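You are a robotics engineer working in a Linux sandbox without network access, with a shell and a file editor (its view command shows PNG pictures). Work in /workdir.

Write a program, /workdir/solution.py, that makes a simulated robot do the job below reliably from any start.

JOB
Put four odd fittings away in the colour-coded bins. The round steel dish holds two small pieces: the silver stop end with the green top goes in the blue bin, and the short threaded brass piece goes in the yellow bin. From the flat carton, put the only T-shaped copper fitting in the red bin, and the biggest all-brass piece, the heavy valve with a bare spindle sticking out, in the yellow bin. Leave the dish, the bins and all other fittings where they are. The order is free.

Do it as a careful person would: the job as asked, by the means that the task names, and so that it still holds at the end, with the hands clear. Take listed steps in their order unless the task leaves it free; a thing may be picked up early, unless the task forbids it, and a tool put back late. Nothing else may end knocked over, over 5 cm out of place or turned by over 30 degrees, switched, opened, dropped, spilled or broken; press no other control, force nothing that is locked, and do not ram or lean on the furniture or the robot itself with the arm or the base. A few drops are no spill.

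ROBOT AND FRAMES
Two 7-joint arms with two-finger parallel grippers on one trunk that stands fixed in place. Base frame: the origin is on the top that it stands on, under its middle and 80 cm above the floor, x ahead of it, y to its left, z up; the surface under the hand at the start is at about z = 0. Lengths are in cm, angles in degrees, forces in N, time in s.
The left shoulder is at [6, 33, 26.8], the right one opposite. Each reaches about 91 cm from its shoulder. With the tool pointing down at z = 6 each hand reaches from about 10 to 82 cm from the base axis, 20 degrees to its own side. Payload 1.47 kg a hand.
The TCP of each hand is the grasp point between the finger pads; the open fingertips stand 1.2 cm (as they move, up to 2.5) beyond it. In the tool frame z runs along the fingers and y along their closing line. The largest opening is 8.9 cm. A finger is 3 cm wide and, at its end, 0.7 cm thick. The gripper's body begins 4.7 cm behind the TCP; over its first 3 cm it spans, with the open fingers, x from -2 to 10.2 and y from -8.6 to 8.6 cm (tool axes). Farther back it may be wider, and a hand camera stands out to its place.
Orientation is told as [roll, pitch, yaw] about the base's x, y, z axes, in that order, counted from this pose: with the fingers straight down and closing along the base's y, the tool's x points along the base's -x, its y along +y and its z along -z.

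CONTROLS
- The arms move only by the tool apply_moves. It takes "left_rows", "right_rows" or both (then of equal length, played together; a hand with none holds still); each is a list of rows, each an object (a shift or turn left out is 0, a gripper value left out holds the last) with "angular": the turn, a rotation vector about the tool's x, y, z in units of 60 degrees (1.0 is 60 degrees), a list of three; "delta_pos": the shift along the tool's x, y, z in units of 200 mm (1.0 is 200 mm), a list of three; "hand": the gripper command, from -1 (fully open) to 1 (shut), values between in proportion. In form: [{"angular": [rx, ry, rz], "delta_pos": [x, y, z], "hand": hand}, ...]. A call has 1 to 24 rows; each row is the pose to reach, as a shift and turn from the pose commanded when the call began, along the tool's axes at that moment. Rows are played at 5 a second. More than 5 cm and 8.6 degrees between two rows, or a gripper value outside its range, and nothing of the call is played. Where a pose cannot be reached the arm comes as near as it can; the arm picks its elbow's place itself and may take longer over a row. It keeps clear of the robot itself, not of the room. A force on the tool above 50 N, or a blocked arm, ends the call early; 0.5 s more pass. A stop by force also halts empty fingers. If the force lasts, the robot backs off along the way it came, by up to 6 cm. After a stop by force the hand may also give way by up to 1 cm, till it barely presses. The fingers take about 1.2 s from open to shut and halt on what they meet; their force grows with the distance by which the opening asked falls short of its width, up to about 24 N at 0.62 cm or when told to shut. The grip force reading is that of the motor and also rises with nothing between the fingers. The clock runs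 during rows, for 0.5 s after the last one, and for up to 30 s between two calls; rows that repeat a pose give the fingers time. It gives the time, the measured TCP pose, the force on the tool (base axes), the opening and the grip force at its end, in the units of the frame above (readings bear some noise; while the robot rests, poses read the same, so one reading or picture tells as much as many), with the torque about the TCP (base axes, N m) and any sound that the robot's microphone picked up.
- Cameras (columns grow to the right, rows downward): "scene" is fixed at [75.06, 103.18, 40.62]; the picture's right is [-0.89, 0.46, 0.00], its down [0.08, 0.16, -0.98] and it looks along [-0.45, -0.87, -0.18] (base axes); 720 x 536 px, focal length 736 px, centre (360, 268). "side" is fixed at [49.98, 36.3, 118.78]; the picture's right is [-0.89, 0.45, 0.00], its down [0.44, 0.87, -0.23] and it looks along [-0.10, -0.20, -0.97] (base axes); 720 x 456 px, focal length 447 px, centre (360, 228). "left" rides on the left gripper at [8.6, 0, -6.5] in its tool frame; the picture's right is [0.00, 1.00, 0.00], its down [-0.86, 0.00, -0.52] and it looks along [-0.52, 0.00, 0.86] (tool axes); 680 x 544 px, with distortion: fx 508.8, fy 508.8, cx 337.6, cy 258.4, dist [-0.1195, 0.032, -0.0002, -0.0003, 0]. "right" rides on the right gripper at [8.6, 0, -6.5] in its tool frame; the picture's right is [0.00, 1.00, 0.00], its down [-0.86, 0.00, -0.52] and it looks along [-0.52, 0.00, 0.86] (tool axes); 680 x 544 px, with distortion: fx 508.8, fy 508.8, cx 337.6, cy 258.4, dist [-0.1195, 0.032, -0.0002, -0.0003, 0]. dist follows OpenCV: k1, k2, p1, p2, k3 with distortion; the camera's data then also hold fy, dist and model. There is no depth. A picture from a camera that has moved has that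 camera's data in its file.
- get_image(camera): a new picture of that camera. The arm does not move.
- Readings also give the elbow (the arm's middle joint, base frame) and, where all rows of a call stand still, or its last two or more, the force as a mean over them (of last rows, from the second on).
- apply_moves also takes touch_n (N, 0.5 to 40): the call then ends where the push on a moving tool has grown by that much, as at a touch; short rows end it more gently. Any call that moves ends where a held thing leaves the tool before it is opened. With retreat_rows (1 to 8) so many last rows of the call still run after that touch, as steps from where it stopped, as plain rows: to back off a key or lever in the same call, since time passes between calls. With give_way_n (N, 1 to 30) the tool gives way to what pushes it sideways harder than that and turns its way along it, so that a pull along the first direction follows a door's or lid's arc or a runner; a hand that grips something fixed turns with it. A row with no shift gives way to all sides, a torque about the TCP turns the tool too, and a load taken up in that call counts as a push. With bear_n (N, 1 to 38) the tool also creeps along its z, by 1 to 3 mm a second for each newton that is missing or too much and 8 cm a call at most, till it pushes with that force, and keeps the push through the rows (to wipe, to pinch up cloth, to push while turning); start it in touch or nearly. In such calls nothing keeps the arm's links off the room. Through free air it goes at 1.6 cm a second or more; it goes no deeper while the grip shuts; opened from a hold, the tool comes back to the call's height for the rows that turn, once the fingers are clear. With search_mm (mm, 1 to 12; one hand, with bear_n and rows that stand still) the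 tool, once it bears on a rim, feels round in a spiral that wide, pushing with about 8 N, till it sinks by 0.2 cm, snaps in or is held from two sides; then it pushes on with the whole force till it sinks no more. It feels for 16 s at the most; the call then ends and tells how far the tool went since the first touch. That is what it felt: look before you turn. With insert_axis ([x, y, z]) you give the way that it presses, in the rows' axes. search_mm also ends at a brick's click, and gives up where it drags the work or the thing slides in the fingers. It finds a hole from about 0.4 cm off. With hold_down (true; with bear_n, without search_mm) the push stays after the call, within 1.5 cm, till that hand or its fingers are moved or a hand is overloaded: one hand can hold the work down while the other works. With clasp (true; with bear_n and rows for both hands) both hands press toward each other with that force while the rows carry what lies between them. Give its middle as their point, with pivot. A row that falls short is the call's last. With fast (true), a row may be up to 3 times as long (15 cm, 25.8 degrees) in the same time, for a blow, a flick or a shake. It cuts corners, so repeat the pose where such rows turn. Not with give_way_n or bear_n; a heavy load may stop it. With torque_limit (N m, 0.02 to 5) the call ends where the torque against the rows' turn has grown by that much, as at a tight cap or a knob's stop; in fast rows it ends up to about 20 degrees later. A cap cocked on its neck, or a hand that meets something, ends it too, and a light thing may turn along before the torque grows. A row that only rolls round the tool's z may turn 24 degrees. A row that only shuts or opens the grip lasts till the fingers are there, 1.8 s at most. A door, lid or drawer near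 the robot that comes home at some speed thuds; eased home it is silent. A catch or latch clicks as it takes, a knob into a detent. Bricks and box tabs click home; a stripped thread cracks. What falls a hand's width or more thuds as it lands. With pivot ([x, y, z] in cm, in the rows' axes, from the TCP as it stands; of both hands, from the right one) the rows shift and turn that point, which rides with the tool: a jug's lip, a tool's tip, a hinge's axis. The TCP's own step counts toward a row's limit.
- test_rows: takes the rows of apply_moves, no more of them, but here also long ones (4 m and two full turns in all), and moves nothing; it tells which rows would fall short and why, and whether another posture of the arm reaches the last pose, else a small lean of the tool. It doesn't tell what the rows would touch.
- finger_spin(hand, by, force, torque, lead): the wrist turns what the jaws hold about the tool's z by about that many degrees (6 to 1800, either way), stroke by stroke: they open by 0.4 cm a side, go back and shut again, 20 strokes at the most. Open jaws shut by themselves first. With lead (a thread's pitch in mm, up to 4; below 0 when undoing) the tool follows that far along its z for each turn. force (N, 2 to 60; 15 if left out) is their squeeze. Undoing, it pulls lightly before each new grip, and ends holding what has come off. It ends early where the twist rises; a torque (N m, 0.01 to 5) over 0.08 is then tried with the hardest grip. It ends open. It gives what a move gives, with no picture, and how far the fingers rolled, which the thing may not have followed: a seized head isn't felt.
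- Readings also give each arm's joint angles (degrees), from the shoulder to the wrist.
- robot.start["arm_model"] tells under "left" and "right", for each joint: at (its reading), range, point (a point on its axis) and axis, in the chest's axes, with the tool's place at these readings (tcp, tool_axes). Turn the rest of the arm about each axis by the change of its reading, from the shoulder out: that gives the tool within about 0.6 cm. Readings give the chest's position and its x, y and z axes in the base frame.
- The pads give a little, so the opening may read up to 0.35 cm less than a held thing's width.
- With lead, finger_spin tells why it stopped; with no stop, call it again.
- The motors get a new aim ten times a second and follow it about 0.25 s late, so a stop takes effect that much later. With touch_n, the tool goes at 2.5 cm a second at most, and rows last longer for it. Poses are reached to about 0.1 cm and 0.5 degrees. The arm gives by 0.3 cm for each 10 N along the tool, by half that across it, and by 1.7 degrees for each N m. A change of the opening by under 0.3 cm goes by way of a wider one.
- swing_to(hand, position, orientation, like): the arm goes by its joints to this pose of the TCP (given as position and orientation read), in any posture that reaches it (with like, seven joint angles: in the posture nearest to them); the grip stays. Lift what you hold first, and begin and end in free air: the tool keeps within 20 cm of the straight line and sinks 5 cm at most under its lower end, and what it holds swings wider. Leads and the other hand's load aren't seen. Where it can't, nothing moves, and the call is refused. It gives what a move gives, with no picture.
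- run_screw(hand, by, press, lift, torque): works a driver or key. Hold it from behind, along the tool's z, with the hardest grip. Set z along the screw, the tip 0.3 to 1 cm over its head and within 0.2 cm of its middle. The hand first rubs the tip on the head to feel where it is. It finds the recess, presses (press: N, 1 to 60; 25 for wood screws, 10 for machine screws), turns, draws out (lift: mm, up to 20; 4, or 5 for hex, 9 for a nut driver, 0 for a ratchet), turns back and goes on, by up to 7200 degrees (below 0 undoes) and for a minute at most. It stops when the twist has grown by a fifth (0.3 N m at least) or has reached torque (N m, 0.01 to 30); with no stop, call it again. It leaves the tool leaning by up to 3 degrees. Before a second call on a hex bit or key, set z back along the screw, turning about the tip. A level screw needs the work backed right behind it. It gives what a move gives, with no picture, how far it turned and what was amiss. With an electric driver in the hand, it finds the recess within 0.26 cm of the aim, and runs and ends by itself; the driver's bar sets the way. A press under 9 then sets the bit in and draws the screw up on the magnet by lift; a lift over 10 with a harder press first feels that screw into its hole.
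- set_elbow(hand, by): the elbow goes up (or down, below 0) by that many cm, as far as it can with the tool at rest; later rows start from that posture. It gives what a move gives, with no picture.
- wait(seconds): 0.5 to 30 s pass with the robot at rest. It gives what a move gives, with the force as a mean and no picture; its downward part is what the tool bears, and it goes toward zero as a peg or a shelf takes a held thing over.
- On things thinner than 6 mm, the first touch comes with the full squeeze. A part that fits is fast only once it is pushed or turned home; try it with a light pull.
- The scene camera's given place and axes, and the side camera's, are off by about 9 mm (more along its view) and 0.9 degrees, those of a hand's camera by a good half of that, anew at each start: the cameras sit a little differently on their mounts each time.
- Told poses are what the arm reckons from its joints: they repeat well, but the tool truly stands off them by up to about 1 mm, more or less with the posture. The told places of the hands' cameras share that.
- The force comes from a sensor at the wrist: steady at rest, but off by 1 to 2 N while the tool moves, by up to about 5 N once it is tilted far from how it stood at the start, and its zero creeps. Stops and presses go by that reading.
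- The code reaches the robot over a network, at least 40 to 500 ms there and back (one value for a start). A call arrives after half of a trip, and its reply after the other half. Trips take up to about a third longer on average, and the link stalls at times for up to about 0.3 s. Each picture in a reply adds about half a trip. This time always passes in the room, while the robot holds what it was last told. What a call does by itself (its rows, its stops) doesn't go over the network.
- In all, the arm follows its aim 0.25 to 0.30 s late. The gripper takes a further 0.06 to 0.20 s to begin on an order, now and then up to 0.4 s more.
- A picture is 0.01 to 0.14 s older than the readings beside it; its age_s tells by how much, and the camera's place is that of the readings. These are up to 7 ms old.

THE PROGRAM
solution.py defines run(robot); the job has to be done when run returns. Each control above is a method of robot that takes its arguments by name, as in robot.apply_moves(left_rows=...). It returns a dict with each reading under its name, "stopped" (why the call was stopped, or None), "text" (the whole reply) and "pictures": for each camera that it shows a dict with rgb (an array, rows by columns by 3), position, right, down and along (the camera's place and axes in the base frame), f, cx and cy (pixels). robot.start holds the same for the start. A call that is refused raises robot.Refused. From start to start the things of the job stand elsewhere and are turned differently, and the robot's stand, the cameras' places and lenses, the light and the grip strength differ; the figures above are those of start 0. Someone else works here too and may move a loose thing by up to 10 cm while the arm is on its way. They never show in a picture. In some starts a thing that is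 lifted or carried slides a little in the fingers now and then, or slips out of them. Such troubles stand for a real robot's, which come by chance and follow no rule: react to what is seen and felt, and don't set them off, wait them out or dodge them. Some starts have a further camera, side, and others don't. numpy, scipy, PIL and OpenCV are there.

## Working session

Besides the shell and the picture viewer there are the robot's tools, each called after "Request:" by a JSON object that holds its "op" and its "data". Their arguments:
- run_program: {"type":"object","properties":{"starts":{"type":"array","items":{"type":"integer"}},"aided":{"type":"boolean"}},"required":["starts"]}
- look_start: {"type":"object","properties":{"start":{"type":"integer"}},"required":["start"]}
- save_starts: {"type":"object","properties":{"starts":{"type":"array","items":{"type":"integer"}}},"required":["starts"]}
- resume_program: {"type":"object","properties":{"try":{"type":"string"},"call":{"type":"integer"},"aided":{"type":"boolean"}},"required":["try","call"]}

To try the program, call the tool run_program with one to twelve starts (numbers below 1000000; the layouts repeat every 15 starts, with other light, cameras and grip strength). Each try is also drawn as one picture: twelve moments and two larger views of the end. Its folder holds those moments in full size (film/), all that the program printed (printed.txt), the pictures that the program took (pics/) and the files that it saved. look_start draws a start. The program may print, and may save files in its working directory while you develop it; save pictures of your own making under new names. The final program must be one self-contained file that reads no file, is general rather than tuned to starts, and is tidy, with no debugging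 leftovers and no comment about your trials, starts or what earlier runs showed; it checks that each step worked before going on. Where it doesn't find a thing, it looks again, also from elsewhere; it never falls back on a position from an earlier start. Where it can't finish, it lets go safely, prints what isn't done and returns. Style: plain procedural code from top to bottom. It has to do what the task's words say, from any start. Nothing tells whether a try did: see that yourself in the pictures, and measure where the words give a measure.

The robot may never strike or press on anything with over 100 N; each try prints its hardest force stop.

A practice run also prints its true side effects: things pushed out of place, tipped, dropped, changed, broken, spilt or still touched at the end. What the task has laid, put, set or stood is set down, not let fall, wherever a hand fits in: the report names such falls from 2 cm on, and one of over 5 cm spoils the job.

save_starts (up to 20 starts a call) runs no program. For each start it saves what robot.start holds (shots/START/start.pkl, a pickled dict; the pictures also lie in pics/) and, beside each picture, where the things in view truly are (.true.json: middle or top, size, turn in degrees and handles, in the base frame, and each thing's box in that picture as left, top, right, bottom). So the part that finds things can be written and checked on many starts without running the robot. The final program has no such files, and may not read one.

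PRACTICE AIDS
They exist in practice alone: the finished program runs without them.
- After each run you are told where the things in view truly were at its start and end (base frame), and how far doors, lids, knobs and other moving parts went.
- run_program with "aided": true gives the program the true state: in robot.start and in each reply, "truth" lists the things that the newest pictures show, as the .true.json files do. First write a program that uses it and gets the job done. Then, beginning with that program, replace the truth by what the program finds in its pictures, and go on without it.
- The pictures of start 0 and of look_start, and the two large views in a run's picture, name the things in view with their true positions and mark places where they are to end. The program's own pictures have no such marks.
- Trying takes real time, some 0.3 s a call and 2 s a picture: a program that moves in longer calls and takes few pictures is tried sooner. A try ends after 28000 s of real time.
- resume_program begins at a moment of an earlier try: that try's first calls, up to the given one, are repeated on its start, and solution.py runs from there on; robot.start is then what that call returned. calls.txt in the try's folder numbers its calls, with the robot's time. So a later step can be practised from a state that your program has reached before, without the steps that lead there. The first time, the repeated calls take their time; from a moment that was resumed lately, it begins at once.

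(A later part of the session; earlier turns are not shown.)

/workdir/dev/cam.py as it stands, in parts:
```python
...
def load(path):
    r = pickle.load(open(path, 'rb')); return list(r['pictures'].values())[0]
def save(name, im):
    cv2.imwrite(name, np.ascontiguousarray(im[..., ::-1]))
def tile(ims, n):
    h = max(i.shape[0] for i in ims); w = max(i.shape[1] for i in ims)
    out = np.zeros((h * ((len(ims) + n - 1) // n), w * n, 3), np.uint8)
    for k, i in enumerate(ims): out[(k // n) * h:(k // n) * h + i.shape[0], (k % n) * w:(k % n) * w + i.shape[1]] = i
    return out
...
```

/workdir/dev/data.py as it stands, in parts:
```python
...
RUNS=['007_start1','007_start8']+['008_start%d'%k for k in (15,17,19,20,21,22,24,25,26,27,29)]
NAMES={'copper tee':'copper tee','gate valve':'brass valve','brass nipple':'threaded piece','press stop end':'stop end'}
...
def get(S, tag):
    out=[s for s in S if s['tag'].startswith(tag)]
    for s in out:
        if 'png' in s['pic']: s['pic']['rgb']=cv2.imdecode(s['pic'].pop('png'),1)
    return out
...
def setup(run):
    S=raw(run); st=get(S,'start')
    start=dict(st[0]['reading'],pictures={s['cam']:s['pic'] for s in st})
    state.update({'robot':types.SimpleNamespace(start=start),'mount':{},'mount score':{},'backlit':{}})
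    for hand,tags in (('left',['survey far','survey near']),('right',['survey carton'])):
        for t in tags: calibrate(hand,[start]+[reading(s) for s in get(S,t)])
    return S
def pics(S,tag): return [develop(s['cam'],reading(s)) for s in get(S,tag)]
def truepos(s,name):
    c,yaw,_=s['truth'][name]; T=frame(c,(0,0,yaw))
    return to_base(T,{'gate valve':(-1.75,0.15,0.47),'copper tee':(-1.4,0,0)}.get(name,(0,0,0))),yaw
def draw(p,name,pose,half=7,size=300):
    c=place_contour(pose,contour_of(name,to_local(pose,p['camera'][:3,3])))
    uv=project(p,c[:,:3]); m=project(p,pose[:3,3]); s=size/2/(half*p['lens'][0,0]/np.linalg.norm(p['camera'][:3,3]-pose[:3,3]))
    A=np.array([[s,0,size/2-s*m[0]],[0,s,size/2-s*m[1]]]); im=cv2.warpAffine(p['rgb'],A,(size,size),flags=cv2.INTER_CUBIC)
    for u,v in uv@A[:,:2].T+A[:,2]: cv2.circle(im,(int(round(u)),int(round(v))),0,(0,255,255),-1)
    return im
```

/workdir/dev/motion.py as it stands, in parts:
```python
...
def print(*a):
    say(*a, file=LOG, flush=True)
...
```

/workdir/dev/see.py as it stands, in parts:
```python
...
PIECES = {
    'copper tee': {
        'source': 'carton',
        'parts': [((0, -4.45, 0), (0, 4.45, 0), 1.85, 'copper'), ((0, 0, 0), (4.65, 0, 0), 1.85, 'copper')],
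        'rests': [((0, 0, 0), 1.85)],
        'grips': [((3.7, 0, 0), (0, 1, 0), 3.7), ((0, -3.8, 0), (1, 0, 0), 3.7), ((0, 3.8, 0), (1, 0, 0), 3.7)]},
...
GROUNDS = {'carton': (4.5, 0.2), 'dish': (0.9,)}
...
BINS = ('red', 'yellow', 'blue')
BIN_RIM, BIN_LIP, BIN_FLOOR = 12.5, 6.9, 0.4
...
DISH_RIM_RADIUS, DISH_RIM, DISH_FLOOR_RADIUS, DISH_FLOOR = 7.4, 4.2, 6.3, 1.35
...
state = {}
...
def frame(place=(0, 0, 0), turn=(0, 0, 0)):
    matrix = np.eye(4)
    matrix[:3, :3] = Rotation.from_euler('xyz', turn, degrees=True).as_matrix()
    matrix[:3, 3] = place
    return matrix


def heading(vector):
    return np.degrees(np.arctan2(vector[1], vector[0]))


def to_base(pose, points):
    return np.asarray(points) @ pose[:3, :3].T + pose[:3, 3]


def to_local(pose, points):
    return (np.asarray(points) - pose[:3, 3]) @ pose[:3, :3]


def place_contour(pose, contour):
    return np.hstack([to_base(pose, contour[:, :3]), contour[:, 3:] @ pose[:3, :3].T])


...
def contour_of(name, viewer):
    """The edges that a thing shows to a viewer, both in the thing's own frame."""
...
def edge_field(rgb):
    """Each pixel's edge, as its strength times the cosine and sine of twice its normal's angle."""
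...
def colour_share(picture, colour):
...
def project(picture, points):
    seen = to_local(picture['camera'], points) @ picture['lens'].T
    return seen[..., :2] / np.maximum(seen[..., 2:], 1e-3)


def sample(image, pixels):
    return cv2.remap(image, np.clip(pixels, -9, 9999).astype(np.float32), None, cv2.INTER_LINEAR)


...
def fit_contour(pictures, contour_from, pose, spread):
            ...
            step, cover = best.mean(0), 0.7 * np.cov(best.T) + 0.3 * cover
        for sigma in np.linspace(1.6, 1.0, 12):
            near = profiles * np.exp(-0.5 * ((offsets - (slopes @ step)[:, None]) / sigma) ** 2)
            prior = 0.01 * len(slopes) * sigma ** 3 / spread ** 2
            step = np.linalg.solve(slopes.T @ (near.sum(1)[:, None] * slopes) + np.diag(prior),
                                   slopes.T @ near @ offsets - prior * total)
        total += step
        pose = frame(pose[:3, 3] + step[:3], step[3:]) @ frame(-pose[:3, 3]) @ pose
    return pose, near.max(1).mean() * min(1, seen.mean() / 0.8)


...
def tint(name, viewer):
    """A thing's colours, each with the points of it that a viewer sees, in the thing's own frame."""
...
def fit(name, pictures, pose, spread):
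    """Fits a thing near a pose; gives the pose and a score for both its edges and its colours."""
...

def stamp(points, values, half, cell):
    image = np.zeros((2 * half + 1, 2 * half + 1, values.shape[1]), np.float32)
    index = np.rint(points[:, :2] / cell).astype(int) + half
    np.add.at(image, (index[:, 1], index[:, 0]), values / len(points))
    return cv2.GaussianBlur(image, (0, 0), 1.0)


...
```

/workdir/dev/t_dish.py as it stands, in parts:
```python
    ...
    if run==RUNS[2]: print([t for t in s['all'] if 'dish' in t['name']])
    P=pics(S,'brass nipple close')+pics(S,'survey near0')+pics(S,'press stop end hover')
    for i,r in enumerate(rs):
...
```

```bash
cd /workdir/dev; python - <<'E'
s=open('see.py').read()
a=s.index('def stamp(')
s=s[:a]+'''def stamp(points, values, half):
    image = np.zeros((2 * half + 1, 2 * half + 1, values.shape[1]), np.float32)
    index = np.clip(np.rint(points[:, :2]).astype(int) + half, 0, 2 * half)
    np.add.at(image, (index[:, 1], index[:, 0]), values / len(points))
    return cv2.GaussianBlur(image, (0, 0), 1.0)


def sweep(name, picture, pixel, rest, height):
    """Slides and turns a resting thing over the ground near one pixel; gives its best places as (score, pose)."""
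    above = to_local(rest, (0, 0, 1000))
    contour = place_contour(rest, contour_of(name, above))
    colour, patch = next(iter(tint(name, above).items()), (None, contour[:, :3]))
    size = np.linalg.norm(contour[:, :2], axis=1).max()
    cell = max(0.035 * size, 0.1)
    half = int(size / cell) + 10
    origin, axes = picture['camera'][:3, 3], picture['camera'][:3, :3]
    ray = axes @ np.linalg.solve(picture['lens'], (*pixel, 1))
    distance = (height - origin[2]) / ray[2]
    plane = frame(origin + distance * ray, (0, 0, heading(axes[:, 0])))
    reach = int(0.26 * distance / cell) + half
    grid = to_base(plane, cell * np.mgrid[0:1, -reach:reach + 1, -reach:reach + 1][::-1, 0].transpose(1, 2, 0))
    pixels = project(picture, grid)
    clear = cv2.erode(sample(picture['clear'], pixels), np.ones((5, 5)))
    share = sample(colour_share(picture, colour), pixels) if colour else 0 * clear
    features = np.dstack([edge_field(sample(picture['rgb'], pixels)) * clear[..., None], 0.5 * share])
    slant = np.eye(4) / cell
    slant[:2, 2] = -(ray @ plane[:3, :2]) / ray[2] / cell
    is_round = np.abs(cKDTree(contour[:, :3]).query(to_base(frame(turn=(0, 0, 50)), contour[:, :3]))[0]).max() < 0.3
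    yaws = [0] if is_round else np.arange(0, 360, 4 if name in BINS else 9)
    scores = []
    for yaw in yaws:
        flat = slant @ frame((0, 0, rest[2, 3] * 0 - height), (0, 0, yaw))
        line = place_contour(flat, contour)
        double = 2 * np.arctan2(line[:, 4], line[:, 3])
        blot = stamp(to_base(flat @ rest, patch), np.ones((len(patch), 1)), half)
        template = np.dstack([stamp(line, -np.column_stack([np.cos(double), np.sin(double)]), half),
                              blot - 0.6 * cv2.blur(blot, (half // 2 * 2 + 1,) * 2)])
        scores.append(cv2.matchTemplate(features, template, cv2.TM_CCORR))
    best, turned = np.max(scores, 0), np.argmax(scores, 0)
    peaks = np.argwhere(best == ndimage.maximum_filter(best, half // 2 * 2 + 1))
    return [(best[r, c], frame((*grid[r + half, c + half, :2], 0), (0, 0, heading(axes[:, 0]) + yaws[turned[r, c]])) @ rest)
            for r, c in peaks]


def recognise(name, pictures):
    """Searches a set of pictures for a bin, the dish or a piece; gives the likely poses with scores, best first."""
    if name in PIECES:
        rests = [(frame((0, 0, ground + lift), turn), ground + lift)
                 for turn, lift in PIECES[name]['rests'] for ground in GROUNDS[PIECES[name]['source']]]
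        spread = [0.35, 0.35, 0.6, 3, 3, 4]
    else:
        rests, spread = [(frame(), BIN_RIM if name in BINS else DISH_RIM)], [0.7, 0.7, 0, 0, 0, 2]
    rows, columns = pictures[0]['clear'].shape
    pixels = [(u * columns / 6, v * rows / 11) for u, v in ((1, 2), (3, 2), (5, 2), (1, 6), (3, 6), (5, 6), (3, 9))]
    guesses = [guess for rest, height in rests for pixel in pixels for guess in sweep(name, pictures[0], pixel, rest, height)]
    guesses.sort(key=lambda guess: -guess[0])
    distinct = []
    for score, pose in guesses:
        if len(distinct) < 6 and all(np.abs(pose - other).max() > 0.8 for other in distinct):
            distinct.append(pose)
    return sorted((fit(name, pictures, pose, spread) for pose in distinct), key=lambda found: -found[1])
'''
s=s.replace("""    return pose, near.max(1).mean() * min(1, seen.mean() / 0.8)""","""    support = near.max(1) - profiles[:, np.abs(offsets - 0) < 12].mean(1)
    stretches = np.sort([stretch.mean() for stretch in np.array_split(support, 8 * len(pictures))])
    state['alt'] = (near.max(1).mean(), support.mean(), stretches[:len(stretches) // 2].mean(), near.sum(1).mean() / 5)
    return pose, near.max(1).mean() * min(1, seen.mean() / 0.8)""")
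open('see.py','w').write(s)
E
cat > t_piece.py <<'E'
from data import *
cv2.setNumThreads(1)
def one(run):
    S=setup(run); out=[]
    for old,name in NAMES.items():
        for kind,tag in (('wide','survey carton' if PIECES[name]['source']=='carton' else 'survey near'),('close',old+' close'),('bin',old+' after'),('other','survey far' if PIECES[name]['source']=='dish' else ('gate valve close' if old=='copper tee' else 'copper tee close')),('other','survey carton' if PIECES[name]['source']=='dish' else 'survey near')):
            L=get(S,tag); P=pics(S,tag); c,yaw=truepos(L[-1],old)
            t=time.time(); F=recognise(name,P); t=time.time()-t
            for f in F:
                _,sc=fit(name,P,f[0],[0]*6)
                out.append((run,name,kind,np.linalg.norm(f[0][:3,3]-c),f[1],state['alt'],f[1]/max(state['debug'][0],1e-6),t,f[0],tag))
    return out
if __name__=='__main__':
    from multiprocessing import Pool
    R=sum(Pool(2).map(one,[RUNS[k] for k in (2,4,5,8,10,12)]),[])
    pickle.dump(R,open('R.pkl','wb'))
E
cat > t_show.py <<'E'
import pickle,numpy as np
R=pickle.load(open('R.pkl','rb'))
for name in dict.fromkeys(r[1] for r in R):
    print(name,'t=%.1f'%np.mean([r[7] for r in R if r[1]==name]))
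    for kind in ('wide','close','bin'):
        rows=[]
        for run in dict.fromkeys(r[0] for r in R):
            g=[r for r in R if r[:3]==(run,name,kind) and r[3]<1.2]
            rows.append(np.array(g[0][5])*min(1,g[0][6]) if g else np.zeros(4))
        print('  true',kind,' | '.join(' '.join('%.2f'%v for v in c) for c in np.array(rows).T))
    bad=[r for r in R if r[1]==name and r[3]>4]
    print('  false   ',' | '.join(' '.join('%.2f'%v for v in sorted([r[5][k]*min(1,r[6]) for r in bad],reverse=True)[:6]) for k in range(4)))
    print('  ',[(r[9],np.round(r[8][:3,3]).astype(int).tolist()) for r in sorted(bad,key=lambda r:-r[4])[:4]])
E
time OMP_NUM_THREADS=1 python t_piece.py; python t_show.py
```

```text
copper tee t=5.5
  true wide 0.57 0.60 0.59 0.65 0.57 0.59 | 0.39 0.42 0.41 0.46 0.39 0.42 | 0.27 0.28 0.30 0.31 0.27 0.30 | 0.44 0.44 0.42 0.46 0.43 0.42
  true close 0.51 0.60 0.55 0.65 0.52 0.55 | 0.31 0.41 0.36 0.45 0.33 0.36 | 0.15 0.27 0.23 0.33 0.20 0.20 | 0.39 0.44 0.39 0.46 0.39 0.39
  true bin 0.00 0.58 0.56 0.65 0.50 0.49 | 0.00 0.43 0.40 0.49 0.36 0.35 | 0.00 0.31 0.27 0.37 0.23 0.21 | 0.00 0.43 0.41 0.48 0.38 0.37
  false    0.83 0.76 0.76 0.67 0.44 0.43 | 0.69 0.66 0.61 0.54 0.34 0.33 | 0.51 0.50 0.38 0.27 0.08 0.08 | 0.60 0.59 0.55 0.52 0.33 0.33
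   [('copper tee after', [31, 25, 3]), ('copper tee after', [36, 24, 2]), ('copper tee after', [36, 24, 4]), ('gate valve close', [42, 9, 6])]
brass valve t=9.9
  true wide 0.00 0.00 0.43 0.47 0.39 0.44 | 0.00 0.00 0.31 0.33 0.27 0.31 | 0.00 0.00 0.20 0.23 0.15 0.20 | 0.00 0.00 0.29 0.32 0.29 0.30
  true close 0.52 0.52 0.52 0.53 0.53 0.56 | 0.38 0.39 0.38 0.39 0.40 0.42 | 0.30 0.31 0.30 0.32 0.31 0.34 | 0.39 0.38 0.39 0.39 0.39 0.41
  true bin 0.00 0.00 0.00 0.00 0.00 0.00 | 0.00 0.00 0.00 0.00 0.00 0.00 | 0.00 0.00 0.00 0.00 0.00 0.00 | 0.00 0.00 0.00 0.00 0.00 0.00
  false    0.30 0.30 0.29 0.29 0.29 0.29 | 0.16 0.16 0.16 0.16 0.15 0.15 | 0.07 0.07 0.07 0.06 0.06 0.06 | 0.24 0.24 0.24 0.23 0.23 0.23
   [('gate valve after', [26, 29, 3]), ('gate valve after', [31, 29, 6]), ('gate valve after', [31, 29, 2]), ('gate valve after', [26, 29, 3])]
threaded piece t=4.8
  true wide 0.37 0.50 0.49 0.00 0.53 0.34 | 0.24 0.38 0.35 0.00 0.40 0.20 | 0.11 0.14 0.20 0.00 0.23 0.07 | 0.29 0.33 0.34 0.00 0.34 0.29
  true close 0.49 0.51 0.50 0.52 0.49 0.51 | 0.36 0.39 0.37 0.40 0.36 0.37 | 0.26 0.27 0.27 0.28 0.25 0.26 | 0.34 0.35 0.36 0.35 0.33 0.35
  true bin 0.22 0.36 0.00 0.00 0.38 0.37 | 0.11 0.20 0.00 0.00 0.21 0.21 | 0.04 0.11 0.00 0.00 0.14 0.11 | 0.17 0.28 0.00 0.00 0.29 0.29
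  false    0.46 0.43 0.38 0.37 0.37 0.37 | 0.26 0.25 0.25 0.24 0.24 0.24 | 0.15 0.13 0.13 0.13 0.12 0.12 | 0.35 0.33 0.27 0.27 0.27 0.27
   [('brass nipple close', [9, 17, 4]), ('brass nipple close', [9, 17, 4]), ('survey carton', [40, -15, 4]), ('brass nipple close', [4, 17, 4])]
stop end t=4.8
  true wide 0.00 0.00 0.00 0.58 0.61 0.00 | 0.00 0.00 0.00 0.41 0.45 0.00 | 0.00 0.00 0.00 0.28 0.30 0.00 | 0.00 0.00 0.00 0.40 0.42 0.00
  true close 0.68 0.70 0.66 0.70 0.70 0.68 | 0.44 0.47 0.44 0.48 0.48 0.46 | 0.29 0.29 0.27 0.31 0.31 0.29 | 0.50 0.49 0.48 0.49 0.48 0.48
  true bin 0.57 0.63 0.61 0.65 0.60 0.61 | 0.35 0.39 0.36 0.42 0.38 0.36 | 0.18 0.21 0.17 0.21 0.19 0.19 | 0.42 0.45 0.45 0.48 0.43 0.45
  false    0.40 0.40 0.39 0.36 0.36 0.33 | 0.29 0.27 0.26 0.26 0.24 0.23 | 0.17 0.14 0.14 0.13 0.12 0.09 | 0.28 0.28 0.28 0.27 0.26 0.25
   [('survey carton', [32, -4, 2]), ('survey carton', [37, -5, 5]), ('survey far', [53, 52, 2]), ('survey carton', [32, -4, 3])]
real	8m13.684s
user	15m24.153s
sys	0m5.283s
```

```bash
cd /workdir/dev; sed -i 's/np.array(g\[0\]\[5\])\*min(1,g\[0\]\[6\])/np.array(g[0][5])*g[0][4]\/g[0][5][0]/; s/r\[5\]\[k\]\*min(1,r\[6\])/r[5][k]*r[4]\/r[5][0]/' t_show.py; python t_show.py | grep -E "^[a-z]|false|close 0"; python - <<'E'
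from data import *
ims=[]
for run in RUNS[2],RUNS[4],RUNS[8],RUNS[12]:
    S=setup(run)
    for old,tag in (('gate valve','survey carton'),('gate valve','gate valve after'),('brass nipple','brass nipple after'),('press stop end','survey near')):
        s=get(S,tag)[0]; p=pics(S,tag+'0')[0]; c,yaw=truepos(s,old)
        T=frame(c,(0,0,yaw))@frame(turn={'gate valve':(-6,15,0),'brass nipple':(90,0,0)}.get(old,(0,0,0)))
        ims.append(draw(p,NAMES[old],T,7 if old=='gate valve' else 5,240))
save('v.png',tile(ims,8))
E
```

```text
copper tee t=5.5
  true close 0.51 0.60 0.55 0.65 0.52 0.55 | 0.31 0.41 0.36 0.45 0.33 0.36 | 0.15 0.27 0.23 0.33 0.20 0.20 | 0.39 0.44 0.39 0.46 0.39 0.39
  false    0.42 0.38 0.36 0.36 0.36 0.36 | 0.29 0.29 0.29 0.28 0.27 0.26 | 0.22 0.21 0.18 0.14 0.08 0.08 | 0.33 0.28 0.28 0.28 0.28 0.27
brass valve t=9.9
  true close 0.52 0.52 0.52 0.53 0.53 0.56 | 0.38 0.39 0.38 0.39 0.40 0.42 | 0.30 0.31 0.30 0.32 0.31 0.34 | 0.39 0.38 0.39 0.39 0.39 0.41
  false    0.30 0.30 0.30 0.29 0.29 0.29 | 0.16 0.16 0.16 0.16 0.16 0.15 | 0.07 0.07 0.07 0.06 0.06 0.06 | 0.24 0.24 0.24 0.23 0.23 0.23
threaded piece t=4.8
  true close 0.49 0.51 0.50 0.52 0.49 0.51 | 0.36 0.39 0.37 0.40 0.36 0.37 | 0.26 0.27 0.27 0.28 0.25 0.26 | 0.34 0.35 0.36 0.35 0.33 0.35
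  false    0.46 0.43 0.38 0.37 0.37 0.37 | 0.26 0.25 0.25 0.24 0.24 0.24 | 0.15 0.13 0.13 0.13 0.12 0.12 | 0.35 0.33 0.28 0.27 0.27 0.27
stop end t=4.8
  true close 0.68 0.70 0.66 0.70 0.70 0.68 | 0.44 0.47 0.44 0.48 0.48 0.46 | 0.29 0.29 0.27 0.31 0.31 0.29 | 0.50 0.49 0.48 0.49 0.48 0.48
  false    0.40 0.40 0.39 0.36 0.36 0.33 | 0.29 0.27 0.26 0.26 0.24 0.23 | 0.17 0.15 0.14 0.13 0.12 0.09 | 0.28 0.28 0.28 0.27 0.26 0.25
```

View /workdir/dev/v.png

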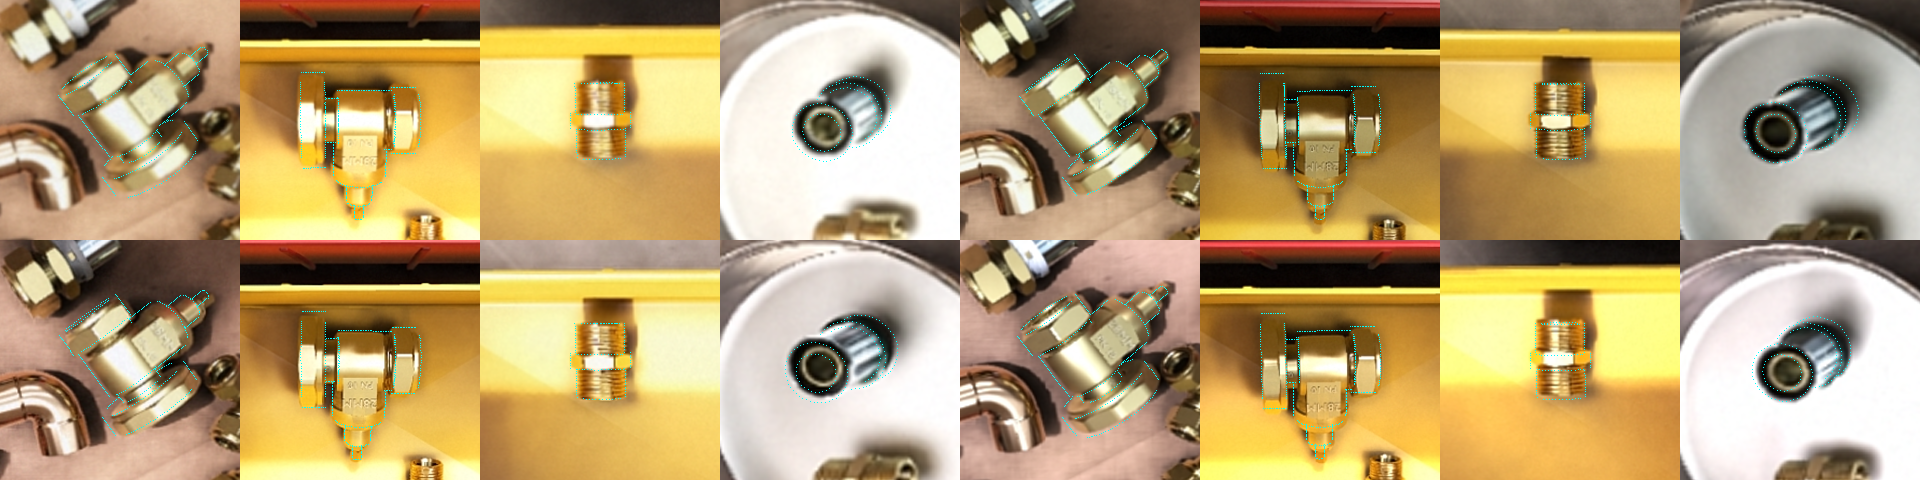

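```bash
cd /workdir/dev; cat > t_coarse.py <<'E'
from data import *
cv2.setNumThreads(1)
import importlib
def build():
    C=[]
    for run in RUNS[2],RUNS[4],RUNS[8],RUNS[12]:
        S=setup(run)
        for old,tag in (('gate valve','survey carton0'),('copper tee','survey carton0'),('gate valve','gate valve after0'),('copper tee','copper tee after0'),('brass nipple','brass nipple after0'),('brass nipple','survey near0'),('press stop end','survey near0'),('press stop end','press stop end after0')):
            s=get(S,tag)[0]; p=pics(S,tag)[0]; C.append((run,old,tag,p,truepos(s,old)[0]))
    pickle.dump(C,open('C.pkl','wb'))
def one(c):
    run,old,tag,p,pos=c; name=NAMES[old]
    rests=[(frame((0,0,g+lift),turn),g+lift) for turn,lift in PIECES[name]['rests'] for g in GROUNDS[PIECES[name]['source']]]
    rows,columns=p['clear'].shape
    pixels=[(u*columns/6,v*rows/11) for u,v in ((1,2),(3,2),(5,2),(1,6),(3,6),(5,6),(3,9))]
    G=sorted([g for rest,h in rests for px in pixels for g in sweep(name,p,px,rest,h)],key=lambda g:-g[0])
    k=next((i for i,g in enumerate(G) if np.linalg.norm(g[1][:3,3]-pos)<1.3),999)
    b=next(g for g in G if np.linalg.norm(g[1][:3,3]-pos)>=1.3)
    return '%3d %.2f/%.2f%-14s'%(k,G[k][0] if k<999 else 0,b[0],str(np.round(b[1][:3,3]).astype(int).tolist()).replace(' ',''))
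if __name__=='__main__':
    if not os.path.exists('C.pkl'): build()
    C=pickle.load(open('C.pkl','rb'))
    from multiprocessing import Pool
    R=Pool(2).map(one,C)
    for k in range(8): print('%-6s %-14s'%(C[k][1][-6:],C[k][2][-14:]),' '.join(R[k::8]))
E
time OMP_NUM_THREADS=1 python t_coarse.py
```

```text
 valve survey carton0  27 0.35/0.41[52,-19,7]       8 0.39/0.41[47,-4,3]        2 0.44/0.47[48,-3,3]        1 0.41/0.43[53,-4,3]     
er tee survey carton0   0 0.53/0.50[61,-16,2]       0 0.57/0.51[57,-16,2]       0 0.54/0.50[57,9,2]         0 0.51/0.51[54,8,2]      
 valve e valve after0 999 0.00/0.51[45,29,7]      999 0.00/0.50[40,29,7]      999 0.00/0.52[40,29,7]        6 0.46/0.51[45,30,7]     
er tee per tee after0   7 0.47/0.52[36,24,2]        0 0.52/0.49[31,2,2]         0 0.56/0.48[14,17,2]        0 0.49/0.48[28,5,6]      
nipple  nipple after0   6 0.42/0.50[55,33,2]        2 0.48/0.52[50,33,2]        2 0.46/0.51[51,33,2]       13 0.41/0.50[32,40,2]     
nipple survey near0     3 0.46/0.54[37,15,2]        3 0.50/0.59[31,15,2]       14 0.39/0.55[32,15,2]        2 0.44/0.56[37,15,2]     
op end survey near0     9 0.36/0.55[35,-7,2]        7 0.38/0.56[31,15,3]        3 0.38/0.54[32,15,3]        6 0.39/0.56[37,15,3]     
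op end top end after0   2 0.50/0.51[38,56,2]        0 0.71/0.53[42,53,2]        0 0.73/0.56[38,54,2]        0 0.68/0.45[43,50,2]     
real	1m29.966s
user	2m27.894s
sys	0m1.622s
```

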